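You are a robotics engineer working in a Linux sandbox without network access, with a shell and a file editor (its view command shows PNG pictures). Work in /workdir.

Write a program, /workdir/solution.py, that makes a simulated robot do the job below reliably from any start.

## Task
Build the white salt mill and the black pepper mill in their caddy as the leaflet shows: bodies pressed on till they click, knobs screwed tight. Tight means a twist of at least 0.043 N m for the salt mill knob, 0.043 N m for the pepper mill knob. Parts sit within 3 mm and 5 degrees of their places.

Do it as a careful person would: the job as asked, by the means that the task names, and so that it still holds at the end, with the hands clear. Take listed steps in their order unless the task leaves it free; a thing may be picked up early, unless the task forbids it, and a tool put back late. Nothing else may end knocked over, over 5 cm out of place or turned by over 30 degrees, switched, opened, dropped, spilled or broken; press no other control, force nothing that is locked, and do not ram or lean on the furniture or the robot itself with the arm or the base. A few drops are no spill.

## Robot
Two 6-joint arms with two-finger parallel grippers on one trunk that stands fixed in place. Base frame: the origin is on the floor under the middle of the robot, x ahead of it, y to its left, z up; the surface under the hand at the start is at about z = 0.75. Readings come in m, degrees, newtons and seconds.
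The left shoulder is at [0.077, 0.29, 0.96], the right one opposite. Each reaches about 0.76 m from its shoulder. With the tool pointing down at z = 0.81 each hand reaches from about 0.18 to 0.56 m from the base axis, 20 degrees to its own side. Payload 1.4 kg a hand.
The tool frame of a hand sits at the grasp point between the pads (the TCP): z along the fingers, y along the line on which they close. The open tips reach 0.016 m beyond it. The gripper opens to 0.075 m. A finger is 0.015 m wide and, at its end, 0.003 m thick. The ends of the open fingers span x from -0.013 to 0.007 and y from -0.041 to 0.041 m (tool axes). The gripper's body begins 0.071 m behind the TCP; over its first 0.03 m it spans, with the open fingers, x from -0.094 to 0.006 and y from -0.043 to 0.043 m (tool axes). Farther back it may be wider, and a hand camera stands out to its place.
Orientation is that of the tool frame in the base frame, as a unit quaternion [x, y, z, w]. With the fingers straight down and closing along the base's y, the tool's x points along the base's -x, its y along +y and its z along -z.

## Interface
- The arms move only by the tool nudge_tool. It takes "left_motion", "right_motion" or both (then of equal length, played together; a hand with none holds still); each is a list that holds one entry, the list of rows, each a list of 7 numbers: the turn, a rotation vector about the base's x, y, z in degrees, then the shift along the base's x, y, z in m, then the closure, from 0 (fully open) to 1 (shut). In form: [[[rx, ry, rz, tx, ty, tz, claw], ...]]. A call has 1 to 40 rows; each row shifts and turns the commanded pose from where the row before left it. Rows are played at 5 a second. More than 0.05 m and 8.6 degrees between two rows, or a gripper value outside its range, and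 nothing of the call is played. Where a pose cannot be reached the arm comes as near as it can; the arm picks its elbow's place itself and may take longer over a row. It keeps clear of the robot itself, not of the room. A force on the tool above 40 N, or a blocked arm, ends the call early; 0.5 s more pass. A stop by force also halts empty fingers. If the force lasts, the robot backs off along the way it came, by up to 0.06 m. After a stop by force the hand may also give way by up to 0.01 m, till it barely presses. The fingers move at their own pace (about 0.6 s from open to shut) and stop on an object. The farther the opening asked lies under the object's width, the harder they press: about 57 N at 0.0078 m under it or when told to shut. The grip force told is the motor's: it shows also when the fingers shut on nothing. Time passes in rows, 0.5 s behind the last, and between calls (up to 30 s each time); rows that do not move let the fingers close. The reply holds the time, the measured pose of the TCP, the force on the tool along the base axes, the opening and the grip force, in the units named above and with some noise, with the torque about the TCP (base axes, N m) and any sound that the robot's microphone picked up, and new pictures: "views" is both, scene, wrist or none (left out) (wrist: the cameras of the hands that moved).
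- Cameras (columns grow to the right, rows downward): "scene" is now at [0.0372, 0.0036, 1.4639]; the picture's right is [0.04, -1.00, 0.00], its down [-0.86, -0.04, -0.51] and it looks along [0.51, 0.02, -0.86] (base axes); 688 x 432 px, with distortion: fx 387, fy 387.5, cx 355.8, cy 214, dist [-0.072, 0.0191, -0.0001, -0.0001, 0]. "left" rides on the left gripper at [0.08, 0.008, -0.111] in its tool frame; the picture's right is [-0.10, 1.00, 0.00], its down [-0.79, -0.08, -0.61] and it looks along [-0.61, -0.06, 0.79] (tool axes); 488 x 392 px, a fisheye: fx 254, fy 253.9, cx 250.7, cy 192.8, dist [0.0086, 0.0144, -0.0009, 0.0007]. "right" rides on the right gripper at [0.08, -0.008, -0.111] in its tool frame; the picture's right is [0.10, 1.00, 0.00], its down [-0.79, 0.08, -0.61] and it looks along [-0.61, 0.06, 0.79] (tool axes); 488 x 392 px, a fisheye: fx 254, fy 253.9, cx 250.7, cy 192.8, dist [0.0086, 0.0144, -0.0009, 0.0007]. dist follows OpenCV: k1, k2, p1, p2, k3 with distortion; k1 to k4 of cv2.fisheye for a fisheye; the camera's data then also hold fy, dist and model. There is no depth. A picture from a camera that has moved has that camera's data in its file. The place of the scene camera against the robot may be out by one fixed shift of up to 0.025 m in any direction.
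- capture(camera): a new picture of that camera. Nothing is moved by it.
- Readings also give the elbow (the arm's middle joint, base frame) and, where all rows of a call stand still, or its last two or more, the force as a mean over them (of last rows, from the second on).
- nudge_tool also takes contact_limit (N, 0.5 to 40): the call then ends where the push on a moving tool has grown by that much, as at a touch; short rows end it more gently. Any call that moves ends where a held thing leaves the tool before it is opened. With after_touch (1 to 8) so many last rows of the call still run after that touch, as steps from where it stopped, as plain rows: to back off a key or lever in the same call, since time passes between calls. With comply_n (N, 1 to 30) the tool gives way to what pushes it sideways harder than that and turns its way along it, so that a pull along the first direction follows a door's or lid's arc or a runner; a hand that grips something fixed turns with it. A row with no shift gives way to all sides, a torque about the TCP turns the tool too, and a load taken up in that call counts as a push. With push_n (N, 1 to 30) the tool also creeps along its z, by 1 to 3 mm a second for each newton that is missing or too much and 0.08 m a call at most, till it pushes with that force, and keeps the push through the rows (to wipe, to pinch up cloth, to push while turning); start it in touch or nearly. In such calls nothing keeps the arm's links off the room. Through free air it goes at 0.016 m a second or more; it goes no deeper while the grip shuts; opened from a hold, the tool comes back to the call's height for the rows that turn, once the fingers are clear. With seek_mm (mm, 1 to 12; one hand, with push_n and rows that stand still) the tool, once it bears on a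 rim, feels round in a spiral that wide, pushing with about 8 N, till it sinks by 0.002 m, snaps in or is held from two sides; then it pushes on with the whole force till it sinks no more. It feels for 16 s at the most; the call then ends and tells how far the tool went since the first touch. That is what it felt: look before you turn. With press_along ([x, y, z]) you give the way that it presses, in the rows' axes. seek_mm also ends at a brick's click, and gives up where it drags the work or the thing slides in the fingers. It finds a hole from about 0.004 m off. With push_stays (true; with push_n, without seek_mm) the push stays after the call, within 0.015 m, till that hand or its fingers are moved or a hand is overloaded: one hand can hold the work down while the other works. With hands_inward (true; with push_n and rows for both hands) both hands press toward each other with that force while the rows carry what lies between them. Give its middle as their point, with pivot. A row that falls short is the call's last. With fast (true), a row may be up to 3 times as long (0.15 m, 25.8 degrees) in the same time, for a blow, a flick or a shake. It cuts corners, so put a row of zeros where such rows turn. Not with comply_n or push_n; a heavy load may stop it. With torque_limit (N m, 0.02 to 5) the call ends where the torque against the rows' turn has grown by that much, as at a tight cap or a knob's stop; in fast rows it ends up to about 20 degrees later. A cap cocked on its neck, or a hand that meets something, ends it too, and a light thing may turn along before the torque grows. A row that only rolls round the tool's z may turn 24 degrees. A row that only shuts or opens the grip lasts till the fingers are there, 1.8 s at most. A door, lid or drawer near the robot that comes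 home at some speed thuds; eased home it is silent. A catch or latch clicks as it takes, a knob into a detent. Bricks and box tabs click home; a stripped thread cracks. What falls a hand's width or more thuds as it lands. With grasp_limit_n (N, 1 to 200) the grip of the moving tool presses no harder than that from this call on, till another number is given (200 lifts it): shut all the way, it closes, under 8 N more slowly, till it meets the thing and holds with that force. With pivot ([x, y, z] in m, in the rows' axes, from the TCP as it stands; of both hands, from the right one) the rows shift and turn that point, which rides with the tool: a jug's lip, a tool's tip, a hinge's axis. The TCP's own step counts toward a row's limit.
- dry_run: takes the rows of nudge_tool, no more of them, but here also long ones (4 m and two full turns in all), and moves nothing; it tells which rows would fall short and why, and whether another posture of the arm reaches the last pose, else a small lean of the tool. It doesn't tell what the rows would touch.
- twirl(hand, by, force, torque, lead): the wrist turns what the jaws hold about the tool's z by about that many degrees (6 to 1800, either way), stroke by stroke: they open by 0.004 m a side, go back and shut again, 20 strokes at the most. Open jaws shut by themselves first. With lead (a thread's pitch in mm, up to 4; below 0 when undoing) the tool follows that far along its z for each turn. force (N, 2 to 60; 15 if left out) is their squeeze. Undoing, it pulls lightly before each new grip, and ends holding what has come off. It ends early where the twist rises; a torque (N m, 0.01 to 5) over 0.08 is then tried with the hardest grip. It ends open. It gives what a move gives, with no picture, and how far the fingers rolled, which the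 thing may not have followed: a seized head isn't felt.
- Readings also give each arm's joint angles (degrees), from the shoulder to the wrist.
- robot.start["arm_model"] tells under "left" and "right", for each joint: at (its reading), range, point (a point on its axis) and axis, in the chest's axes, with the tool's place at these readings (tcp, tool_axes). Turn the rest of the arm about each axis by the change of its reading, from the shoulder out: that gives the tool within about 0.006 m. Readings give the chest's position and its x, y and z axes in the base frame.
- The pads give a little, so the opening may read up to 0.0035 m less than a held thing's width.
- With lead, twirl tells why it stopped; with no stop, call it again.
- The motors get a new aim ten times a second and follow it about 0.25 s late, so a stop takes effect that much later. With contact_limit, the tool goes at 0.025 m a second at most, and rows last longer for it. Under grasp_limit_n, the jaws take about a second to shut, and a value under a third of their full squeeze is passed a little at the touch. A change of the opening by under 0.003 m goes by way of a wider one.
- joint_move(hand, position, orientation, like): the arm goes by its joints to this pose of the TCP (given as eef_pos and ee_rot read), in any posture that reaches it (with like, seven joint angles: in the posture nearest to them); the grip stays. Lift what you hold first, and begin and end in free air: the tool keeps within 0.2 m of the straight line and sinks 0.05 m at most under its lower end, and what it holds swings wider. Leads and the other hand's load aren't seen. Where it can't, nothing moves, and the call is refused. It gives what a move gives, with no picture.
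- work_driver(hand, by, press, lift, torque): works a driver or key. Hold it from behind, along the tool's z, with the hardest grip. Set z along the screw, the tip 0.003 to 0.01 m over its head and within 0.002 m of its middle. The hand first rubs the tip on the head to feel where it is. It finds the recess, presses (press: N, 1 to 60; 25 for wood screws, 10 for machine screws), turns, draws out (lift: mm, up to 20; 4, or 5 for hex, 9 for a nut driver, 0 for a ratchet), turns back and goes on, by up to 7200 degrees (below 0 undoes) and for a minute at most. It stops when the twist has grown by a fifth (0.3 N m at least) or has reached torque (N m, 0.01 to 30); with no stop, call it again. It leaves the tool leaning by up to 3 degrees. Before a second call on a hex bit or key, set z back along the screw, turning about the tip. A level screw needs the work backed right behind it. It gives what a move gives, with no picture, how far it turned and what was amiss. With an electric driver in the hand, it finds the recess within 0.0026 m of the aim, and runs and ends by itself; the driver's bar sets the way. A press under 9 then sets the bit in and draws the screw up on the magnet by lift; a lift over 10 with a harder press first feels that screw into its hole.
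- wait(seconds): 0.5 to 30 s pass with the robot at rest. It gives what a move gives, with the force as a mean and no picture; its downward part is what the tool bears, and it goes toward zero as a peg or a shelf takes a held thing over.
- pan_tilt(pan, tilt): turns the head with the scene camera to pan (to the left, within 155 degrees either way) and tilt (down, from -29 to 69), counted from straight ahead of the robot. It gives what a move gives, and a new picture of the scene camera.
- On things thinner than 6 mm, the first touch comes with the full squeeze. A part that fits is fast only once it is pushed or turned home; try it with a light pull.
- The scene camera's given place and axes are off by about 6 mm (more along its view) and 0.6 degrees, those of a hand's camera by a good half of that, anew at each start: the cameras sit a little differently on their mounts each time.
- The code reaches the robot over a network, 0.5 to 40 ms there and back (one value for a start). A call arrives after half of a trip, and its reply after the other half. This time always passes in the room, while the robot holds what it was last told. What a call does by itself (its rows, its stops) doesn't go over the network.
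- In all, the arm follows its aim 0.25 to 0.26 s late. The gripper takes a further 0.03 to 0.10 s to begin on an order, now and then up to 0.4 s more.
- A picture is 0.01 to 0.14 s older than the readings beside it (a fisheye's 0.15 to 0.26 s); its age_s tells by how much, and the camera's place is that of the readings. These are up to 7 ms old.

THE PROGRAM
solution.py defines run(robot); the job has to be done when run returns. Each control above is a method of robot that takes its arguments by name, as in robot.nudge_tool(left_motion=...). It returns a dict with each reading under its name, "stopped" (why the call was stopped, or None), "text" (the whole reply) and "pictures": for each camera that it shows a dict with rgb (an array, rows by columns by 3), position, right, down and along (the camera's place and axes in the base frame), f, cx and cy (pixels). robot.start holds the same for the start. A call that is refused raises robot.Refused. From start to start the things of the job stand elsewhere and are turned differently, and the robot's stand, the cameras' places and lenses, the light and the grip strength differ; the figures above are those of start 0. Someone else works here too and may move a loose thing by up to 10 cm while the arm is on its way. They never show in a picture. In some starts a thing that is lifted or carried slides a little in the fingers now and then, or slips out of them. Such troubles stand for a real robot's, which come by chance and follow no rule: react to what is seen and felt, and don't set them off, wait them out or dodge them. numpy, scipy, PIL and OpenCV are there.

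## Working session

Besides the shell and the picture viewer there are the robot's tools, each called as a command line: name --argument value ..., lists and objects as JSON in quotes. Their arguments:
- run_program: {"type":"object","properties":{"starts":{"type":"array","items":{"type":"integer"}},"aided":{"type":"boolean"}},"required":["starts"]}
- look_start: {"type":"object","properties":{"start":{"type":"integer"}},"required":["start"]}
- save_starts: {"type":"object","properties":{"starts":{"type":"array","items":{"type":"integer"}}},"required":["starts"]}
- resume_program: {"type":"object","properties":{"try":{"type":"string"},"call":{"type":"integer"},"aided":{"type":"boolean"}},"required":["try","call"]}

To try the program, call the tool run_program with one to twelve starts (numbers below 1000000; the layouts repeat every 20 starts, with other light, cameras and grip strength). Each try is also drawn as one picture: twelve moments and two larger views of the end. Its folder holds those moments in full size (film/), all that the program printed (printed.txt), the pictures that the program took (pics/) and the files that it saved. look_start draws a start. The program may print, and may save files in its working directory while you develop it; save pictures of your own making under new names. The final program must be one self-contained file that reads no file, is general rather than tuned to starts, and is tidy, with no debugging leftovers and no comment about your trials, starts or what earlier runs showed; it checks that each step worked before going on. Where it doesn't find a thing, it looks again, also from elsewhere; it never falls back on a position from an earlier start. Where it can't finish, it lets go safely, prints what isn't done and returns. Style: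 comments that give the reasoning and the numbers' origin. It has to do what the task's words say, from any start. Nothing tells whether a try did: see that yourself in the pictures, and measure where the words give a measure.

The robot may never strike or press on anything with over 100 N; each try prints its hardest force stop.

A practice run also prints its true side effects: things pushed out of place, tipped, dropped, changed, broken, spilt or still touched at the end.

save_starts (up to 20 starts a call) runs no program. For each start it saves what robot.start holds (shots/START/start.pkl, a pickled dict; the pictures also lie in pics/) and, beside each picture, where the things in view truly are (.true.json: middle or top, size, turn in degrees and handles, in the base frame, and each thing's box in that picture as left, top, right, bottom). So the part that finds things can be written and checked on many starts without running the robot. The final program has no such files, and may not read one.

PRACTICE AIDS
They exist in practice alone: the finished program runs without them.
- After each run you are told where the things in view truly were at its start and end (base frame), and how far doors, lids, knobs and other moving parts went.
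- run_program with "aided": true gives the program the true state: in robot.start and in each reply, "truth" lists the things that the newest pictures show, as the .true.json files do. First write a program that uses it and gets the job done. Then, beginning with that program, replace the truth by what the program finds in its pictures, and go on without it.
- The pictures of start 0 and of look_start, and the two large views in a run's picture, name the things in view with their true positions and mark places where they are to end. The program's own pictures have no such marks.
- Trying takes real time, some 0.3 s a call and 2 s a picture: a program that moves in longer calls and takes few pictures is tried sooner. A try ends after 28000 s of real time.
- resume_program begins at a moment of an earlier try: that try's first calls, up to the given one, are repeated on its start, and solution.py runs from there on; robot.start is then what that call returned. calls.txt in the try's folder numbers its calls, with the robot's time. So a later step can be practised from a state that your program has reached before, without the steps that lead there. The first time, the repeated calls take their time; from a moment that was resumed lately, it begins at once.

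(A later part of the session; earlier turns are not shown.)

```bash
cd /workdir; cat src/p4_arm.py src/p5_find.py
```

```text
# ---------------------------------------------------------------- an arm

class Arm:
    """One arm: where its tool truly is, given the readings, and how to bring it somewhere.

    The readings come from the motors. The true pose differs by an offset of each joint, a sag
    in proportion to its load, its play, and the seat of the arm's base; all are states of the
    belief, learnt from the hand's pictures. "drift" takes up the rest near the present posture.
    """

    # As the readings show: how far each joint trails its aim by friction (the shoulder the more,
    # the more it bears), how far it hangs, how exactly it comes to rest (it slips in jumps),
    # and its stiffness in N m a radian.
    FRICTION = np.array([0.2, 0.35, 0.4, 0.56, 0.42, 0.4]) * DEG
    BY_LOAD, HANG = np.array([0, 0.07, 0, 0, 0, 0]) * DEG, np.array([0, 0.15, 0, 0.1, 0.05, 0]) * DEG
    SCATTER = np.array([0.1, 0.17, 0.25, 0.17, 0.13, 0.13]) * DEG
    STIFFNESS = np.array([80, 80, 80, 10, 10, 10])
    DRIFT = np.array([0.07, 0.08, 0.1, 0.12, 0.12, 0.12]) * DEG

    def __init__(self, belief, name, reply):
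        self.belief, self.name, self.side = belief, name, SIDE[name]
        self.base = Frame(belief, None, shoulder(self.side), np.eye(3), spread(10, np.array([0.3, 1.0, 0.2])))
        self.offset = belief.add(np.full(6, 2.0 * DEG))
        self.sag = belief.add(np.array([0, 0.2, 0.2, 0.8, 0.8, 0.3]) * DEG)
        self.play = belief.add(np.array([0.25, 0.05, 0.05, 0.1, 0.15, 0.15]) * DEG)
        self.drift = belief.add(self.DRIFT)
        # The camera's given place, and the given doubt of it.
        self.camera = Frame(belief, self, [0.0804, 0.008 * self.side, -0.1113],
                            rz((90 + 5.6 * self.side) * DEG) @ rx(-37.74 * DEG), spread(3, 0.3))
        self.fingers = Thing(belief, "fingers")
        self.fingers.attach(self, np.zeros(3), np.eye(3), np.zeros(6))
        self.q, self.flank, self.closure, self.held = None, np.zeros(6), 0.0, None
        self.resting = self.steadying = False
        self.barred = []  # postures beyond which the robot wouldn't go
        self.trail, self.run, self.meant = np.zeros((2, 6)), np.zeros(6), np.zeros(6)
        self.read(reply)
        self.aim = self.read_pose

    def read(self, reply):
        """Take the readings: the joint angles are given to 0.1 degrees, the TCP more finely."""
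        angles = np.array(reply[self.name + "_joint angles"])[[0, 1, 3, 4, 5, 6]]
        q = (angles - [0, 0, 90, 90, 90, 0]) * [-self.side, 1, 1, 1, self.side, self.side] * DEG
        self.read_pose = (np.array(reply[self.name + "_eef_pos"]),
                          Rotation.from_quat(reply[self.name + "_ee_rot"]).as_matrix())
        p, R, points, axes = forward(self.side, q)
        weights = 0.06 * DEG / spread(0.1, 0.05)
        J = np.c_[np.cross(axes, p - points), axes].T * weights[:, None]
        miss = np.r_[self.read_pose[0] - p, turn_vector(self.read_pose[1] @ R.T)] * weights
        q += np.linalg.solve(J.T @ J + np.eye(6), J.T @ miss)
        if self.q is not None:
            moved = q - self.q
            self.flank = np.clip(self.flank + moved / (0.3 * DEG) * (np.abs(moved) > 0.08 * DEG), -1, 1)
            self.belief.fade(self.drift, np.exp(-np.linalg.norm(moved) / 0.35 - 0.01), self.DRIFT)
        self.q, self.loads = q, weight_torques(*forward(self.side, q))
        self.opening = reply[self.name + "_grip_width"]
        self.force = np.array(reply.get(self.name + "_mean force", reply[self.name + "_force"]))
        self.moment = np.array(reply[self.name + "_moment"])

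    def bent(self, loads, flank):
        x = self.belief.x
        return x[self.offset] + x[self.sag] * loads + x[self.play] * flank + x[self.drift]

    def posture(self):
        return self.q + self.bent(self.loads, self.flank)

    def chain(self, posture=None):
        p, R, points, axes = forward(self.side, self.posture() if posture is None else posture)
        origin, seat = self.base.pose()
        root = shoulder(self.side)
        return origin + seat @ (p - root), seat @ R, origin + (points - root) @ seat.T, axes @ seat.T

    def pose(self):
        return self.chain()[:2]

    def twists(self):
        _, _, points, axes = self.chain()
        J, G = np.c_[np.cross(points, axes), axes].T, self.base.twists()
        G[:, self.offset] = G[:, self.drift] = J
        G[:, self.sag], G[:, self.play] = J * self.loads, J * self.flank
        return G

    def grip(self):
        """The held part's pose in the tool frame, leaving out its turn about its own axis."""
        place, axes = self.held.local()
        return place, (turn_onto(DOWN @ axes[:, 2], UP) @ DOWN).T

    def posture_for(self, p, R):
        """The true joint angles for a true pose, or for arrays of poses."""
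        origin, seat = self.base.pose()
        return inverse(self.side, (p - origin) @ seat + shoulder(self.side), seat.T @ R)

    def leeway(self, posture):
        """Both the true joints and their readings must keep off the stops."""
        return np.minimum(leeway(posture), leeway(posture - self.bent(self.loads, self.flank)))

    def reading_for(self, posture):
        loads = weight_torques(*forward(self.side, posture))
        q = posture - self.bent(loads, self.flank)
        # A joint that turns back first crosses its play.
        return posture - self.bent(loads, np.clip(self.flank + (q - self.q) / (0.6 * DEG), -1, 1))

    def line(self, p, R, step=0.02):
        """Postures along the straight way from here to a pose, as far as the arm reaches."""
        p0, R0 = self.pose()
        swing = turn_vector(R @ R0.T)
        n = int(max(np.linalg.norm(p - p0) / step, np.linalg.norm(swing) / (6 * DEG))) + 1
        # The last steps are shorter, so that the arm doesn't overshoot.
        shares = np.r_[1:n, n - 0.4, n - 0.13, n] / n if step > 0.006 else np.r_[1:n + 1] / n
        path = np.array([self.posture_for(p0 + (p - p0) * k, turn(swing * k) @ R0) for k in shares])
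        return path[np.cumsum(self.leeway(path) < min(-3 * DEG, self.leeway(self.posture()))) == 0]

    def arc(self, point):
        """How a point of the tool frame moves for a radian of the shoulder."""
        origin, axes, points, hinges = self.chain()
        return np.cross(hinges[1], origin + axes @ point - points[1])

    def trimmed(self, p, R, point, weights):
        """The posture nearest to a pose that a small move can be trusted to reach, or None if
        staying is as good. Each joint that moves adds its scatter, so few are moved. The miss
        (shift and turn) is taken at a point of the tool frame and multiplied by weights."""
        origin, axes, points, hinges = self.chain()
        J = weights @ np.c_[np.cross(hinges, origin + axes @ point - points), hinges].T
        miss = weights @ np.r_[p - origin + (R - axes) @ point, turn_vector(R @ axes.T)]
        best, least = None, miss @ miss
        for moved in list(product((0, 1), repeat=6))[1:]:
            step = np.linalg.solve((J * moved).T @ (J * moved) + np.eye(6) / (8 * DEG) ** 2, (J * moved).T @ miss)
            cost = np.sum((J @ step - miss) ** 2) + np.sum((J * moved * self.SCATTER) ** 2)
            if cost < least and self.leeway(self.posture() + step) > -3 * DEG:
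                best, least = self.posture() + step, cost
        return best

    def friction(self):
        return self.FRICTION + self.BY_LOAD * np.abs(self.loads)

    def rows(self, path, push=0.0, point=np.zeros(3)):
        """Rows for nudge_tool through postures. Each moving joint is aimed beyond its waypoint
        by its friction; a joint that has nowhere to go is aimed where it stands. For a downward
        push (N, one value or one for each posture) at a point of the tool frame, each joint is
        aimed farther by what it yields, so that the soft wrist doesn't turn it sideways."""
        rows, last, run = [], self.q, np.zeros(6)
        for posture, force in zip(path, np.broadcast_to(push, len(path))):
            q = self.reading_for(posture)
            moving = np.abs(q - last) > 0.07 * DEG
            step = moving * (q - last)
            run, last = step + run * (run * step >= 0), last + step
            p, R, points, axes = forward(self.side, q)
            friction = self.FRICTION + self.BY_LOAD * np.abs(weight_torques(p, R, points, axes))
            give = -force * np.cross(axes, p + R @ point - points)[:, 2] / self.STIFFNESS
            trail = self.trail[(run > 0).astype(int), range(6)]
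            way = np.where(run != 0, np.sign(run), np.clip(give / (0.3 * DEG), -1, 1))
            rows += self.aim_at(q + way * (friction + trail) - self.HANG + give)
            self.run, self.meant = run, q
        return rows

    def learn_trail(self):
        """After a move through free air: note how far the joints that ran stopped short."""
        k = np.nonzero(np.abs(self.run) > 1.5 * DEG)[0]
        short = np.sign(self.run) * np.clip(self.meant - self.q, -0.6 * DEG, 0.6 * DEG)
        self.trail[(self.run[k] > 0).astype(int), k] += 0.4 * short[k]
        self.trail = np.clip(self.trail, -0.6 * self.FRICTION, 1.2 * self.FRICTION)

    def aim_at(self, q):
        """Rows that bring the aim to these joint angles. The robot takes shifts to 0.1 mm, so
        they are rounded here, or the aim would wander unnoticed."""
        start, goal = inverse(self.side, *self.aim), np.clip(q, LOWEST + 0.3 * DEG, HIGHEST - 0.3 * DEG)
        start = self.q if np.isnan(start).any() else start
        for n in range(1 + int(np.abs(goal - start).max() / (12 * DEG)), 200):
            steps, (p, R) = [], self.aim
            for k in range(1, n + 1):
                place, axes = forward(self.side, start + (goal - start) * k / n)[:2]
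                steps.append(np.r_[(turn_vector(axes @ R.T) / DEG).round(2), (place - p).round(4)])
                p, R = p + steps[-1][3:], turn(steps[-1][:3] * DEG) @ R
            if (np.linalg.norm(np.reshape(steps, (-1, 2, 3)), axis=2) < [8.4, 0.048]).all():
                break
        self.aim = p, R
        return [[*map(float, step), self.closure] for step in steps]

    def lag(self):
        """How far the joints are from their aim, beyond what friction explains."""
        return np.nan_to_num(np.max(np.abs(inverse(self.side, *self.aim) - self.q) - self.friction()))

    def open_to(self, width):
        self.closure = float(np.clip(1 - width / 0.075, 0, 1))

    def ease(self):
        """Rows that take the strain off the joints, so that they neither creep nor spring."""
        return self.rows([self.posture()])

    def still(self, count):
        return [[0.0] * 6 + [self.closure]] * count

    def pieces(self, posture=None, opening=None):
        """The whole arm as convex sets of points in the room; its links are about 0.09 m thick."""
        p, R, points, _ = self.chain(posture)
        middles = np.vstack([np.linspace(a, b, 4, endpoint=False) for a, b in zip(points[1:4], points[2:5])] + [points[4]])
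        balls = middles[:, None] + 0.047 * BALL
        return [placed(X, p, R) for X in hand_pieces(opening or self.opening)] + [np.vstack(pair) for pair in zip(balls, balls[1:])]

    def berth(self, margin, posture=None):
        """The room that the other hand has to leave this one: the margin round all but the
        fingertips, as the shape of the gripper's body is only roughly given."""
        tcp = self.chain(posture)[0]
        return [(X[:, None] + BALL * margin * ramp(np.linalg.norm(X - tcp, axis=1).min(), 0.03, 0.07)).reshape(-1, 3)
                for X in self.pieces(posture, 0.05)]

    def mask(self, view):
        """Leave the hand's own fingers, carriage and body out of its picture."""
        p, R = self.pose()
        for side in (-1, 1):
            corners = np.vstack([FINGER, FINGER_ROOT])
            view.cover(finger_points(corners, self.opening, side) @ R.T + p, 3)
        for y0, y1, x, z in ((-0.07, 0.07, 0.007, -0.069), (-0.04, 0.023, 0.009, -0.064)):
            ys = np.linspace(y0, y1, 9) if x < 0.01 else (np.linspace(y0, y1, 9) + self.opening / 2) * self.side
            view.cover(np.array([(x, y, depth) for y in ys for depth in (z, -0.16)]) @ R.T + p, 3)


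# ---------------------------------------------------------------- finding things

# Maps of the table have cells of 2 mm, and reach farther than the hands do.
CELL, CORNER, CELLS = 2 * MM, np.array([0.0, -0.8]), (480, 800)
GRID = np.dstack([CORNER + CELL * np.dstack(np.indices(CELLS)), np.full(CELLS, TABLE)])


def cell(X):
    return np.clip((X[..., :2] - CORNER) / CELL + 0.5, 0, np.subtract(CELLS, 1)).astype(np.int32)


def disc(radius):
    return cv2.getStructuringElement(cv2.MORPH_ELLIPSE, (2 * radius + 1,) * 2)


def ramp(value, low, high):
    return np.clip((value - low) / (high - low), 0, 1)


def fill(image, cells, value):
    hull = cv2.convexHull(np.ascontiguousarray(cells[:, ::-1] * 8, np.float32)).round().astype(np.int32)
    return cv2.fillConvexPoly(image, hull, value, shift=3)


class Chart:
    """A picture laid flat on the table, and how clearly each cell shows something other than
    wood. Colours count against the wood nearby, so light, shade and cast don't matter."""

    def __init__(self, view):
        self.view, self.eye = view, view.p
        uv = view.project(GRID).reshape(*CELLS, 2)
        steep = np.linalg.norm(GRID - view.p, axis=2) < 2.2 * (view.p[2] - TABLE)
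        self.seen = (view.at(view.free, uv) > 0) & steep
        red, green, blue = np.log(np.maximum(view.sample(uv), 0) + 6).transpose(2, 0, 1)
        colour = np.dstack([red - blue, green - 0.6 * red - 0.4 * blue, (red + green + blue) / 3])
        # Wood is the only warm colour that covers much of the table.
        usual = np.median(colour[self.seen & (colour[..., 0] > 0.3)], axis=0) if self.seen.any() else np.zeros(3)
        wood = self.seen & (np.abs(colour - usual) < [0.25, 0.1, 0.7]).all(axis=2)
        for _ in range(2):
            weight = np.float32(wood)[..., None]
            sums = cv2.GaussianBlur(cv2.resize(np.dstack([colour * weight, weight]), None, fx=0.25, fy=0.25,
                                               interpolation=cv2.INTER_AREA), (0, 0), 4)
            warmth, tint, light = (colour - cv2.resize((sums[..., :3] + 0.003 * usual) / (sums[..., 3:] + 0.003),
                                                       CELLS[::-1])).transpose(2, 0, 1)
            # The kit is white, grey, steel and black; what is green or orange isn't of it.
            foreign = np.maximum(ramp(tint, 0.1, 0.25), ramp(warmth, 0.25, 0.5)) * ramp(light, -0.9, -0.6)
            self.odd = np.max([ramp(-warmth, 0.08, 0.33), ramp(-light, 0.3, 0.6), foreign], axis=0)
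            wood = self.seen & (cv2.dilate(self.odd, disc(2)) < 0.2)
        self.light, self.explained = light, np.zeros(CELLS, np.uint8)
        # Nothing of the kit is 0.12 m both ways; the robot's base shows before the table's edge.
        vast = cv2.morphologyEx(np.uint8(~self.seen | (self.odd > 0.4)), cv2.MORPH_OPEN, np.ones((61, 61), np.uint8))
        self.blind = (vast > 0) | ~self.seen | (GRID[..., 0] < 0.22) | (cv2.dilate(foreign, disc(2)) > 0.6)

    def shadow(self, X):
        """Where points show in the chart, in cells."""
        reach = (self.eye[2] - TABLE) / np.maximum(self.eye[2] - X[..., 2:], 0.02)
        return (self.eye[:2] + (X[..., :2] - self.eye[:2]) * reach - CORNER) / CELL

    def explain(self, thing):
        for X in thing.pieces(0.005):
            fill(self.explained, self.shadow(X), 1)

    def evidence(self):
        """1 for what may be a part, 0 for wood, and a half where the picture can't tell."""
        blind = self.blind | (cv2.dilate(self.explained, disc(2)) > 0)
        return np.pad(np.where(blind, 0.5, self.odd), 200, constant_values=0.5).astype(np.float32)

    def filled(self, thing):
        """How much of a thing's outline shows something."""
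        inner = np.zeros(CELLS, np.uint8)
        for X in thing.pieces():
            fill(inner, self.shadow(X), 1)
        return self.evidence()[200:-200, 200:-200][inner > 0].mean() if inner.any() else 0.5

    def match(self, evidence, shape, p, R, reach):
        """Shift a shape by up to reach cells to where it covers the most evidence and has the
        least just round it. Returns the difference of the two, and the place."""
        spots = [self.shadow(placed(X, p, R)) for X in shape.pieces()]
        low = np.floor(np.vstack(spots).min(axis=0)).astype(int) - 5
        high = np.ceil(np.vstack(spots).max(axis=0)).astype(int) + 6
        if (low < reach - 200).any() or (high > np.add(CELLS, 200 - reach)).any():
            return 0.0, p
        inner = np.zeros(high - low, np.uint8)
        for spot in spots:
            fill(inner, spot - low, 1)
        outer = cv2.dilate(inner, disc(4)) - cv2.dilate(inner, disc(1))
        window = evidence[tuple(slice(a + 200 - reach, b + 200 + reach) for a, b in zip(low, high))]
        scores = cv2.matchTemplate(window, np.float32(inner / inner.sum() - outer / outer.sum()), cv2.TM_CCORR)
        shift = np.subtract(np.unravel_index(scores.argmax(), scores.shape), reach)
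        return scores.max(), p + np.r_[shift * CELL * (1 - shape.height / 2 / (self.eye[2] - TABLE)), 0]

    def sharpen(self, shape, p, R):
        """Move a shape a little to where its rims lie best on the picture's edges. Returns how
        well they do, and the pose."""
        points, normals = outline(self.view, shape, p, R, [(shape, p, R)], 1.0)
        if len(points) < 5:
            return 0.0, p, R
        places = p + np.array([(x, y, 0) for x in range(-3, 4) for y in range(-3, 4)]) * MM
        turns = [rz(a * DEG) @ R for a in range(-3, 4)] if isinstance(shape, Slab) else [R]
        uv = self.view.project(np.array([placed(points, places, axes) for axes in turns])).reshape(-1, len(points), 2)
        merits = self.view.edge_score(uv, normals, 0).mean(axis=1)
        return merits.max(), places[merits.argmax() % len(places)], turns[merits.argmax() // len(places)]

    def lightness(self, X):
        cells = cell(self.shadow(X) * CELL + CORNER)
        return self.light[cells[..., 0], cells[..., 1]]

    def sightings(self, shape, least):
        """Poses on the table at which the shape stands out by least or more: (score, p, R)."""
        evidence, found = self.evidence(), []
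        shown = (evidence * (evidence != 0.5))[200:-200, 200:-200]
        girth = min(shape.half) if isinstance(shape, Slab) else shape.radius
        if girth < 0.012:
            # A small part is a spot of its own, not much larger than itself, and not the end of something.
            _, spots, sizes, _ = cv2.connectedComponentsWithStats(cv2.dilate(np.uint8(shown > 0.25), disc(1)))
            shown = shown * (sizes[spots, 4] * CELL ** 2 < (4.6 * girth) ** 2 + 0.0003)
        mass = cv2.blur(shown, (int(1.4 * girth / CELL),) * 2)
        turns = [rz(a * DEG) for a in range(0, 180, 6)] if isinstance(shape, Slab) else [np.eye(3)]
        # A shape's outline changes slowly with its place, so one serves for a tile of 25 cells.
        for tile in np.unique(np.argwhere(mass > least) // 25, axis=0):
            p = np.r_[CORNER + (tile * 25 + 12) * CELL, TABLE]
            p[:2] += (self.eye - p)[:2] * shape.height / 2 / (self.eye[2] - TABLE)
            score, p, R = max(((*self.match(evidence, shape, p, R, 13), R) for R in turns), key=lambda m: m[0])
            if score > 0.7 * least:
                found.append(max(((*self.match(evidence, shape, p, spin @ R, 5), spin @ R)
                                  for spin in turns[:2] + turns[-1:]), key=lambda m: m[0]))
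        found.sort(key=lambda m: -m[0])
        return [(score, p, R) for k, (score, p, R) in enumerate(found)
                if score > least and mass[tuple(cell(self.shadow(p + UP * shape.height / 2) * CELL + CORNER))] > 0.2
                and all(np.linalg.norm(p - other[1]) > girth for other in found[:k])]


@lru_cache
def aspects(shape):
    """The edges that an eye 0.3 m off sees from every 6 degrees round a part's y axis: 70 rows of
    place (from the part's middle) and direction each, and how long they are in all."""
    middle, sets = UP * shape.height / 2, []
    for R in (ry(a * DEG) for a in range(0, 181, 6)):
        eye = middle + 0.3 * R[:, 2]
        rows = shape.edges(eye)
        rows = rows[~hidden(rows[:, :3], eye, [(shape, 0 * UP, np.eye(3))]), :6] - [*middle, 0, 0, 0]
        sets.append(rows[np.unique(np.floor(rows[:, :3] @ R[:, :2] / (1.5 * MM)), axis=0, return_index=True)[1]])
    lengths = np.array([len(rows) for rows in sets])
    return np.array([rows[np.linspace(0, len(rows) - 1, 70).astype(int)] for rows in sets]), lengths / lengths.mean()


class Hunt:
    """The search for a fallen part in several pictures. It may lie any way up and lean on other
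    things, so its middle and the direction of its axis are both free."""

    def __init__(self, charts, shape, known, rng):
        self.charts, self.shape, self.rng, self.evidence = charts, shape, rng, []
        for chart in charts:
            chart.explained[:] = 0
            for thing in known:
                chart.explain(thing)
                # The part may lie on a slab, so a slab's edges stay in the picture.
                for X in thing.pieces() if thing.mill else ():
                    chart.view.cover(X, 1)
            chart.view.responses.clear()
            self.evidence.append(chart.evidence()[200:-200, 200:-200] - 0.5)

    def colours(self, k, X):
        cells = cell(self.charts[k].shadow(X) * CELL + CORNER)
        return self.evidence[k][cells[..., 0], cells[..., 1]]

    def spots(self, places):
        """Those places on the table over which two pictures or more show something."""
        X = places + UP * min(self.shape.radius, 0.01)
        return places[np.sum([self.colours(k, X) for k in range(len(self.charts))], axis=0) > 0.6]

    def merits(self, middles, axes, slack):
        """How well poses suit the pictures' edges and colours. Chance edges score about 0.3."""
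        (rows, lengths), total, count = aspects(self.shape), np.zeros(len(axes)), np.full(len(axes), 0.5)
        for k, chart in enumerate(self.charts):
            view = chart.view
            seen = view.at(view.free, view.project(middles)) > 0
            if seen.any():
                sight, z = unit(view.p - middles[seen]), axes[seen]
                y = unit(np.cross(z, sight))
                pose = middles[seen], np.stack([np.cross(y, z), y, z], axis=-1)
                aspect = np.round(np.arccos(np.clip((sight * z).sum(axis=1), -1, 1)) / (6 * DEG)).astype(int)
                X, along = rows[aspect, :, :3], rows[aspect, :, 3:]
                uv, on = (view.project(placed(Y, *pose)).reshape(len(z), -1, 2) for Y in (X, X + MM * along))
                edges = view.edge_score(uv, (on - uv)[..., ::-1] * [-1, 1], slack, 0.3).mean(axis=1) - 0.3
                total[seen] += edges * lengths[aspect] + 0.6 * self.colours(k, placed(X * [0.6, 0.6, 0.9], *pose)).mean(axis=1)
                count += seen
        # A part rests on the table, or on something low.
        gap = middles[:, 2] - self.shape.depth(axes) - TABLE
        return total / count - 2 * np.abs(gap) - 20 * np.maximum(-gap - 0.002, 0)

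    def best(self, places, count):
        """Try many poses that cover one of the places, and then, ever more finely, round the best
        of them and round the best of each direction. Returns the merit, middle and axis."""
        shape, rng = self.shape, self.rng
        # A third stand upright; of the rest, half lie the flatter the more slender the part is.
        flat = rng.choice([1, 1.5 * shape.radius / shape.height, 1e4], count)
        axes = unit(rng.standard_normal((count, 3)) * np.c_[np.ones((count, 2)), flat])
        middles = places[rng.integers(len(places), size=count)]
        middles[:, :2] += axes[:, :2] * rng.uniform(-0.5, 0.5, (count, 1)) * shape.height
        middles[:, 2] += shape.depth(axes) + rng.exponential(0.003, count)
        for slack, kept in ((4, 150), (4, 90), (2, 45), (2, 24), (1, 12), (1, 6), (1, 0)):
            merits = self.merits(middles, axes, slack)
            order = np.argsort(-merits)
            if not kept:
                return merits[order[0]], middles[order[0]], axes[order[0]]
            leaders = np.sort(np.unique(np.round(axes[order] * 2.5), axis=0, return_index=True)[1])
            best = np.r_[order[:kept], order[leaders[:kept // 3]]]
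            k, stride = rng.choice(best, 1200), slack * MM * rng.uniform(0.2, 1.3, (1200, 1))
            swing = 1.5 * stride / max(shape.height / 2, shape.radius)
            middles = np.vstack([middles[best], middles[k] + stride * rng.standard_normal((1200, 3))])
            axes = np.vstack([axes[best], unit(axes[k] + swing * rng.standard_normal((1200, 3)))])
```

```bash
cd /workdir; cat src/p6_world.py src/p7_plan.py
```

```text
# ---------------------------------------------------------------- the robot and what it knows

MILLS = ("salt", "pepper")
SOCKETS = np.array([(-30, 0, 2), (30, 0, 2)]) * MM
# What tells the slabs' two ends apart: the caddy's white lettering, and the salt shaft's white cone.
MARKS = {"caddy": box(-65, 65, -37, -28, 18, 18, 3), "holder": box(-34, -26, -4, 4, 14, 20, 3)}
# How light things are, as the logarithm of their ratio to the wood.
TONES = {"salt": (-0.1, 2), "pepper": (-4, -0.15), "spring": (-0.6, 0.2), "salt knob": (0.1, 2), "pepper knob": (-4, -0.6),
         "caddy": (-0.9, 0.6), "holder": (-0.75, 0.15)}
# Things that are looked for together, as they look alike, and how clearly they must stand out.
LOOKALIKES = {("caddy",): 0.55, ("holder",): 0.65, ("body",): 0.6, ("foot", "head"): 0.68, ("ring",): 0.68,
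              ("knob",): 0.65, ("spring",): 0.5}


class Setback(Exception):
    """A step didn't work out as planned; the job goes on from what is then seen."""


# A picture or a posture that the geometry can't digest is a setback like any other.
TROUBLES = (Setback, ArithmeticError, LookupError, ValueError, cv2.error)


class World:
    """The robot's calls, and the belief about arms, cameras and things that follows from them."""

    def __init__(self, robot):
        self.robot, self.reply, self.heard, self.adrift = robot, robot.start, "", False
        self.rng = np.random.default_rng(0)
        self.belief = Belief()
        self.arms = [Arm(self.belief, name, robot.start) for name in SIDE]
        self.head = Frame(self.belief)
        self.caddy, self.holder = Thing(self.belief, "caddy"), Thing(self.belief, "holder")
        self.parts = [Thing(self.belief, kind, mill) for kind in PARTS for mill in MILLS]
        self.things = [self.caddy, self.holder, *self.parts]
        for mill in MILLS:
            self.part(mill, "shaft").attach(*self.socket(mill))
        # Of all else on the table, in cells of 8 mm: how high it can be, and where something was seen.
        self.ceiling, self.suspect = np.full(GRID[::4, ::4].shape[:2], 0.5), False
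        self.clutter = np.zeros(CELLS, np.float32)

    def part(self, mill, kind):
        return next(t for t in self.parts if (t.mill, t.kind) == (mill, kind))

    def socket(self, mill):
        """A shaft's pose in its holder, as for attach."""
        return self.holder, SOCKETS[MILLS.index(mill)], np.eye(3), spread(0.6, np.array([0.4, 0.4, 0]))

    def other(self, arm):
        return self.arms[arm is self.arms[0]]

    def known(self):
        return [t for t in self.things if t.known()]

    # ------------------------------------------------ calls

    def call(self, tool, **arguments):
        try:
            self.reply = getattr(self.robot, tool)(**arguments)
        except self.robot.Refused as refusal:
            self.lose_aim(refusal)
        for arm in self.arms:
            arm.read(self.reply)
        self.heard += " ".join(line for line in self.reply["text"].split("\n") if line.startswith("heard"))
        return self.reply

    def lose_aim(self, why):
        """After a stop the robot's aim is only known to lie near the readings."""
        for arm in self.arms:
            arm.aim = arm.read_pose
        self.adrift = True
        raise Setback(why)

    def play(self, arm, rows, views="none", **options):
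        for first in range(0, len(rows), 40):
            reply = self.call("nudge_tool", **{arm.name + "_motion": [rows[first:first + 40]]},
                              views=views if first + 40 >= len(rows) else "none", **options)
            why, thing = reply["stopped"], arm.held
            if "out of reach" in reply["text"]:
                why = "a pose was out of reach"
                arm.barred.append(arm.posture())
            if thing and ("left the tool" in str(why) or arm.opening < 0.4 * PARTS[thing.kind].width):
                thing.found, thing.fallen, arm.held, why = False, True, None, f"the {thing.name} slipped out of the fingers"
            if why:
                self.lose_aim(why)

    # ------------------------------------------------ following things by their edges

    def take_in(self, view, things, solid=True):
        """Fit the things' outlines to a picture and learn from those that fit; returns how well
        each thing in view fits, from 0 to 1."""
        def traced():
            solids = [(t.shape, *t.pose()) for t in things if solid]
            traces = [t for t in (Trace(view, thing, solids) for thing in things) if len(t.points) >= 10]
            for trace in traces:
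                trace.linearise()
            return traces

        prior, traces = self.belief.x.copy(), traced()
        doubt = np.array([t.doubt() for t in traces])
        if (doubt > 2).any():
            search(self.belief, view, traces, self.rng)
        for reaches in ((4, 2.5), (2, 1.5)):
            traces = traced()
            if traces:
                P = settle(self.belief, view, traces, prior, reaches)
        good = [t for t in traces if t.support > 0.3]
        # After a wide search a middling fit may be chance.
        if not good or np.median(doubt) > 6 and np.mean([t.support for t in traces]) < 0.45:
            self.belief.x = prior
        else:
            self.belief.P = P if len(good) == len(traces) else settle(self.belief, view, good, prior, (1.5,))
        view.refresh()
        return {t.thing: t.support for t in traces}

    def trial(self, view, thing, *pose):
        """How well a thing's outline would fit a picture from where it is, or from another pose
        (given as for attach). The belief stays as it was."""
        kept = thing.parent, thing.p, thing.R, thing.found, self.belief.x.copy(), self.belief.P.copy()
        if pose:
            thing.attach(*pose)
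        fit = self.take_in(view, [thing]).get(thing, 0.0)
        thing.parent, thing.p, thing.R, thing.found, self.belief.x, self.belief.P = kept
        view.refresh()
        return fit

    def follow_slide(self, view, thing):
        """A held part may slide along its axis and swivel between the pads. Where its outline fits
        badly, the likeliest such moves are tried, and one is believed if it fits clearly better."""
        (p, R), arm, present = thing.local(), thing.parent, self.trial(view, thing)
        if not 0 < present < 0.67:
            return
        poses = [(PAD + ry(swivel * DEG) @ (p + slide * MM * R[:, 2] - PAD), ry(swivel * DEG) @ R)
                 for slide in range(-16, 8) for swivel in range(-6, 7)]
        points, normals = outline(view, thing.shape, *thing.pose(), [(thing.shape, *thing.pose())])
        uv = view.project(placed(placed(points, *map(np.array, zip(*poses))), *arm.pose()))
        merits = view.edge_score(uv.reshape(len(poses), -1, 2), normals, 1).mean(axis=1)
        doubt = spread(np.array([1, 0.3, 1]), np.array([0.4, 1, 0.3]))
        fit, pose = max(((self.trial(view, thing, arm, *pose, doubt), pose)
                         for pose in [(p, R), *(poses[k] for k in np.argsort(-merits)[:4])]), key=lambda pair: pair[0])
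        if fit > present + 0.13:
            thing.attach(arm, *pose, doubt)

    def tell_apart(self, view, thing):
        """From afar a foot and a head look alike. Where the outline of the other fits clearly
        better in a hand's picture, the two have been mistaken for each other."""
        twin = self.part(thing.mill, "head" if thing.kind == "foot" else "foot")
        here, there = ((None, t.pose()[0], np.eye(3), spread(np.array([5, 5, 0]), 0)) for t in (thing, twin))
        if not (twin.found and twin.parent) and self.trial(view, twin, *here) > max(0.6, self.trial(view, thing, *here) + 0.12):
            thing.attach(*there)
            thing.found = twin.found
            twin.attach(*here)

    def see(self, arm):
        """Learn from the hand's picture in the last reply."""
        self.view = view = View(self.reply["pictures"][arm.name], arm.camera)
        if arm.opening > 0.06 and not arm.held:
            arm.fingers.shape = Fingers(arm.opening)
            self.take_in(view, [arm.fingers], solid=False)
            view.responses.clear()
        arm.mask(view)
        for X in self.other(arm).pieces():
            view.cover(X, 1)
        # A spring's coils have edges everywhere, so its outline would fit at any height.
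        if arm.held and arm.held.kind != "spring":
            self.follow_slide(view, arm.held)
        self.fits = self.take_in(view, self.known())
        for thing, fit in self.fits.items():
            if thing.kind in ("foot", "head") and thing.parent is None and thing.found and not thing.fallen and fit < 0.5:
                self.tell_apart(view, thing)
        for mill in MILLS:
            foot, shaft = self.part(mill, "foot"), self.part(mill, "shaft")
            # A shaft that has slipped out may have dropped back into its holder.
            if self.holder.found and not shaft.found and self.trial(view, shaft, *self.socket(mill)) > 0.55:
                shaft.attach(*self.socket(mill))
            if foot.parent is self.caddy:
                # The well leaves the foot 1.6 mm each way.
                off = self.belief.x[foot.block][:2]
                off *= 1.8 * MM / max(np.linalg.norm(off), 1.8 * MM)
        return self.fits

    # ------------------------------------------------ finding things by their colour

    def pin(self, view, thing, p, R):
        """Set a thing on the table where it shows in a picture. That ties it to the camera, to
        about a pixel, and so it shares the doubt of the camera's place."""
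        slab = isinstance(thing.shape, Slab)
        thing.attach(None, p, R, spread(np.array([200, 200, 0]), np.array([0, 0, 90 * slab])))
        X = placed(thing.shape.cloud[::4] if slab else UP[None] * thing.shape.height / 2, p, R)
        self.belief.confirm(view.flow(X).reshape(-1, 6) @ (thing.twists() - view.camera.twists()) / 0.8)

    def discover(self, chart):
        """Look for all that is missing, large things first, as they hide and resemble the most."""
        for thing in self.known():
            chart.explain(thing)
        for kinds, least in LOOKALIKES.items():
            while offers := [offer for kind in kinds for offer in self.offers(chart, kind, least)]:
                _, thing, p, R = max(offers, key=lambda offer: offer[0])
                self.pin(chart.view, thing, p, R)
                for t in self.known():
                    if thing in t.carriers():
                        chart.explain(t)
        self.carve(chart)

    def offers(self, chart, kind, least):
        """The sightings that suit a missing thing of a kind: merit, thing and pose."""
        missing, shape = [t for t in self.things if t.kind == kind and not t.found], SHAPES[kind]
        for score, p, R in chart.sightings(shape, least) if missing else ():
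            edges, p, R = chart.sharpen(shape, p, R)
            tone = np.median(chart.lightness(placed(shape.cloud * [0.8, 0.8, 1], p, R)))
            for thing in missing:
                if kind in MARKS:
                    # Parts may hide the marks later on, but then the former turn is known.
                    ways, former = (R, rz(np.pi) @ R), thing.pose()
                    R = max(ways, key=lambda R: R[:, 0] @ former[1][:, 0] if former[0].any()
                            else chart.lightness(placed(MARKS[kind], p, R)).mean())
                darkest, lightest = TONES.get(kind) or TONES.get(thing.name) or TONES[thing.mill]
                if darkest < tone < lightest:
                    # A foot's many fine rims show less clearly than a head's few.
                    yield score + edges + 0.17 * (kind == "foot"), thing, p, R

    def audit(self, chart, things):
        """Check that things still stand where they are thought to, and look for the missing."""
        for thing in things:
            chart.explained[:] = 0
            for t in self.known():
                if thing not in t.carriers():
                    chart.explain(t)
            p, R = thing.pose()
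            score, place = chart.match(chart.evidence(), thing.shape, p, R, 12)
            thing.found = chart.filled(thing) > 0.35 and (score < 0.5 or np.linalg.norm(place - p) < 0.007)
        chart.explained[:] = 0
        self.discover(chart)

    def carve(self, chart):
        """Bound the height of all that isn't of the kit: nothing stands where wood shows through."""
        kit = cv2.dilate(chart.explained, disc(4)) > 0
        strange = cv2.morphologyEx(np.uint8(chart.seen & (chart.odd > 0.3) & ~kit), cv2.MORPH_OPEN, disc(2))
        # Closing fills what shows through a clear thing.
        strange = cv2.dilate(cv2.morphologyEx(strange, cv2.MORPH_CLOSE, disc(12)), disc(2)) > 0
        clear = np.pad(chart.seen[1:-1, 1:-1] & ~strange[1:-1, 1:-1], 1)
        for height in np.r_[0:0.1:0.01, 0.1:0.25:0.02]:
            cells = cell(chart.shadow(GRID[::4, ::4] + UP * height) * CELL + CORNER)
            self.ceiling[clear[cells[..., 0], cells[..., 1]] & (self.ceiling > height)] = height
        # The robot's own base shows before the table's edge.
        self.suspect = self.suspect | (strange & (GRID[..., 0] > 0.24))[::4, ::4]
        tops = np.where(self.suspect & (self.ceiling > 0), TABLE + self.ceiling + 0.005, 0)
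        self.clutter = np.roll(np.kron(tops, np.ones((4, 4))), (-2, -2), (0, 1)).astype(np.float32)

    def overview(self):
        """Check and find things with the head's camera; both hands must be at rest."""
        picture = self.call("pan_tilt", pan=0, tilt=52)["pictures"]["scene"]
        first = not self.head.p.any()
        if first:
            axes = np.array([picture[axis] for axis in ("right", "down", "along")]).T
            self.head.attach(None, picture["position"], Rotation.from_matrix(axes).as_matrix(), spread(13, 0.5))
        view = View(picture, self.head)
        for arm in self.arms:
            for X in arm.pieces():
                view.cover(X, 15 if first else 4)
        self.audit(Chart(view), [t for t in self.known() if t.parent is None])

# ---------------------------------------------------------------- keeping clear

REST = np.array([0.2, 0.33, 1.0])  # the left hand's resting place, out of the head's view


class Room:
    """A height map of all that stands on the table, swollen by several margins."""

    MARGINS = np.array([0, 4, 8, 14, 22, 32]) * MM

    def __init__(self, clutter, things, pieces=()):
        # A thin rod counts as thicker, so that it can't slip between the hand's points.
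        pieces, tops = [*pieces, *(X for thing in things for X in thing.pieces(0.006))], np.zeros_like(clutter)
        for X in sorted(pieces, key=lambda X: X[:, 2].max()):
            fill(tops, cell(X), X[:, 2].max())
        self.levels = np.dstack([cv2.dilate(np.maximum(tops, clutter), disc(round(m / CELL))) for m in self.MARGINS])

    def clearance(self, X):
        """The least gap of each set of points (the last axis but one) to any thing."""
        cells = cell(X)
        above = (X[..., 2:].astype(np.float32) - self.levels[cells[..., 0], cells[..., 1]]).min(axis=-2)
        return np.minimum(above, self.MARGINS).max(axis=-1)


def robot_gap(arm, X):
    """The gap of sets of points to the trunk and to the other hand at its resting place."""
    x, y = X[..., 0], X[..., 1] * arm.side
    return np.minimum(np.hypot(x, y) - 0.13, np.hypot(x - REST[0] + 0.02, y + REST[1]) - 0.12).min(axis=-1)


def link_cloud(points):
    """Points under the wrist and the forearm, which are about 0.09 m thick."""
    middles = np.vstack([np.linspace(points[2], points[3], 6), points[4:5]])
    return (middles[:, None] + 0.045 * np.vstack([OUTWARD[::16] * 0.8 - UP * 0.6, -UP])).reshape(-1, 3)


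def route(arm, goal, room, insist=False):
    """Postures from here to the goal posture, by way of one or two raised ones, spaced by how
    near they pass to anything. If no way is clear: None, or with insist the clearest one."""
    cloud = hand_cloud(round(max(arm.opening, 0.075 * (1 - arm.closure)), 3))
    if arm.held:
        cloud = np.vstack([cloud, placed(arm.held.shape.cloud, *arm.held.local())])

    def survey(postures):
        chains = [arm.chain(q) for q in postures]
        X = np.array([np.vstack([placed(cloud, p, R), link_cloud(points)]) for p, R, points, _ in chains])
        return X, np.min([room.clearance(X), robot_gap(arm, X), X[..., 2].min(axis=1) - TABLE], axis=0)

    def leg(a, b):
        span = np.abs(b - a) @ [0.5, 0.45, 0.35, 0.25, 0.18, 0.12]
        gaps = survey(np.linspace(a, b, int(span / 0.025) + 2))[1]
        return span * (1 + 12 * np.mean((1 - gaps / 0.032) ** 2)) + 100 * (gaps.min() < least)

    def raised(q):
        """Postures above q with the same pitch of the hand, as far as the wrist allows."""
        tucks = np.array([(25, -25), (5, -5), (0, -25), (-15, 20)]) * DEG
        choices = [q[1:3] + share * (tuck - q[1:3]) for tuck in tucks for share in (0.3, 0.6, 1)]
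        choices += [q[1:3] + np.array(step) * DEG for step in ((-7, 0), (-15, 0), (-8, -12), (-18, -18), (-28, 0))]
        out = np.array([[q[0], a, b, min(q[1:4].sum() - a - b, -9 * DEG), *q[4:]] for a, b in choices])
        return [q, *out[arm.leeway(out) > 2 * DEG]]

    start = arm.posture()
    least = min(0.008, survey([start, goal])[1].min() - MM)
    ups, downs = ([(leg(end, q), q) for q in raised(end)] for end in (start, goal))
    ways = sorted((c + d + np.abs(b - a) @ [0.5, 0.45, 0.35, 0.25, 0.18, 0.12], i, j)
                  for i, (c, a) in enumerate(ups) for j, (d, b) in enumerate(downs))
    best, corners = np.inf if insist else 100, None
    for bound, i, j in ways:
        if bound >= best:
            break
        cost = ups[i][0] + downs[j][0] + leg(ups[i][1], downs[j][1])
        if cost < best:
            best, corners = 0.95 * cost, [start, ups[i][1], downs[j][1], goal]
    if corners is None:
        return None
    # The arm trails its rows and so cuts corners by about half a row: rows are short where it
    # is tight, and toward the end, so that the arm comes to rest without swinging.
    fine = np.vstack([np.linspace(a, b, int(np.abs(b - a).max() / DEG) + 2) for a, b in zip(corners, corners[1:])])
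    X, gaps = survey(fine)
    steps = np.linalg.norm(np.diff(X[:, :len(cloud)], axis=0), axis=2).max(axis=1)
    to_go = np.cumsum(steps[::-1])[::-1]
    pace = np.minimum(np.clip(1.5 * gaps[1:], 0.012, 0.05), 0.012 + 0.5 * to_go)
    clock = np.r_[0, np.cumsum(np.maximum(steps / pace, np.abs(np.diff(fine, axis=0)).max(axis=1) / (7 * DEG)) + 1e-9)]
    ticks = np.linspace(0, clock[-1], int(clock[-1]) + 2)[1:]
    return np.stack([np.interp(ticks, clock, joint) for joint in fine.T], axis=1)


# ---------------------------------------------------------------- choosing a grip

YAWS = np.arange(48) * 7.5 * DEG
SPINS = np.array([rz(a) for a in YAWS])
LEANS = np.arange(-35, 61, 5) * DEG
ANY_LEAN = np.arange(-145, 146, 5) * DEG  # for fallen parts
PAD = np.array([0, 0, 0.008])  # the middle of the pads' square ends, in the tool frame


def grip_on(kind, lean, deeper=0.0):
    """A part's pose in the tool frame when the fingers lean so to its axis, with their lowest
    corner at the part's grip height."""
    height = PARTS[kind].grip - deeper + 0.0065 * np.cos(lean) + 0.0068 * abs(np.sin(lean))
    axes = attitude(0, lean).T
    return PAD - height * axes[:, 2], axes


def grip_on_fallen(kind, lean):
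    """As grip_on, but the fingers' corners also keep 3.5 mm off the table when the part lies on
    its top or on its side. They still pass its axis by 4 mm."""
    p, axes = grip_on(kind, lean)
    c, s = abs(np.cos(lean)), abs(np.sin(lean))
    over = (PAD - p) @ axes[:, 2] + 0.0065 * c + 0.0068 * s + 0.0035 - SHAPES[kind].height
    past = 0.0065 * s + 0.0068 * c - max(PARTS[kind].width / 2 - 0.0035, 0.004)
    return p + axes @ [max(past, 0) * np.sign(lean) * (s > 0.5), 0, max(over, 0) * (abs(lean) > 90 * DEG)], axes


def tool_at(grip, p, R):
    """The tool's pose that gives a gripped part this pose (or these poses)."""
    axes = R @ grip[1].T
    return p - axes @ grip[0], axes


class Stand:
    """A place where the hand takes or leaves a part: its lower end is at p, its axes are R, and
    it goes straight through the given heights over p. The whole hand must keep off the room; what
    the part sits on or slides over (own) only concerns the hand's body."""

    def __init__(self, p, rises, opening, room, own=None, R=np.eye(3)):
        self.p, self.R, self.rises, self.room, self.own = p, R, np.array(rises), room, own
        self.cloud = hand_cloud(min(opening, 0.075))

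    def costs(self, arm, grip, reserve=0.0):
        """How awkward each turn of the hand is; infinite where the hand can't reach or hasn't
        room. A plan keeps a reserve, as the grip never comes out quite as planned."""
        places, axes = tool_at(grip, self.p, self.R @ SPINS)
        places = places + UP * self.rises[:, None, None]
        postures = arm.posture_for(places, np.broadcast_to(axes, (*places.shape, 3)))
        spare = np.min([arm.leeway(postures), *(np.abs(postures - q).max(axis=-1) - 8 * DEG for q in arm.barred)], axis=(0, 1))
        # The fingers must close on a level line.
        costs, k = np.full(len(axes), np.inf), np.nonzero((spare > 1.5 * DEG * reserve) & (np.abs(axes[:, 2, 1]) < 0.2 - 0.07 * reserve))[0]
        if len(k):
            X = placed(self.cloud, places[:, k], axes[k])
            body = X[0][:, self.cloud[:, 2] < -0.06]
            # The robot may refuse a hand's body nearer than 0.19 m to its chest, and does at 0.16.
            chest = np.hypot(body[..., 0], np.maximum(np.abs(body[..., 1]) - 0.1, 0)).min(axis=-1) - 0.16
            gap = np.min([*self.room.clearance(X), robot_gap(arm, body), 0.6 * chest,
                          body[..., 2].min(axis=-1) - TABLE - 0.004], axis=0)
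            if self.own:
                gap = np.minimum(gap, 2 * self.own.clearance(body))
            cost = (2 * np.maximum(1 - spare[k] / (12 * DEG), 0) ** 2 + 3 * np.maximum(1 - gap / 0.022, 0) ** 2
                    + 0.12 * postures[0, k, 5] ** 2)
            costs[k] = np.where((gap > 0.0015 + 0.002 * reserve) & (X[0, ..., 2].min(axis=-1) > TABLE), cost, np.inf)
        return costs

    def table(self, arms, kind, leans=LEANS, grip=grip_on):
        """The costs for each arm, lean and turn."""
        return np.array([[self.costs(arm, grip(kind, lean), 1.0) for lean in leans] for arm in arms])


def best_grip(pick, put, leans=LEANS):
    """From two tables: the least cost of one grip for both places, and its arm, lean and
    turn at the first place, as indices. A steep hand is stiffer and sees the fit from above."""
    costs = pick.min(axis=2) + put.min(axis=2) + 0.3 * (leans / (40 * DEG)) ** 2
    k = np.unravel_index(costs.argmin(), costs.shape)
    return costs[k], *k, pick[k].argmin()


def over_span(table, count):
    """The cost of turning from each turn through the next count steps clockwise."""
    return np.max([np.roll(table, k, axis=-1) for k in range(count + 1)], axis=0)


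def widest_stroke(table):
    """The lean, first turn and number of steps of the widest easy stroke in one arm's table."""
    for count in range(24, 1, -1):
        costs = over_span(table, count) + 0.3 * (LEANS[:, None] / (40 * DEG)) ** 2
        lean, first = np.unravel_index(costs.argmin(), costs.shape)
        if costs[lean, first] < 1.2 + 6 / count:
            return lean, first, count
    return 0, 0, 0
```

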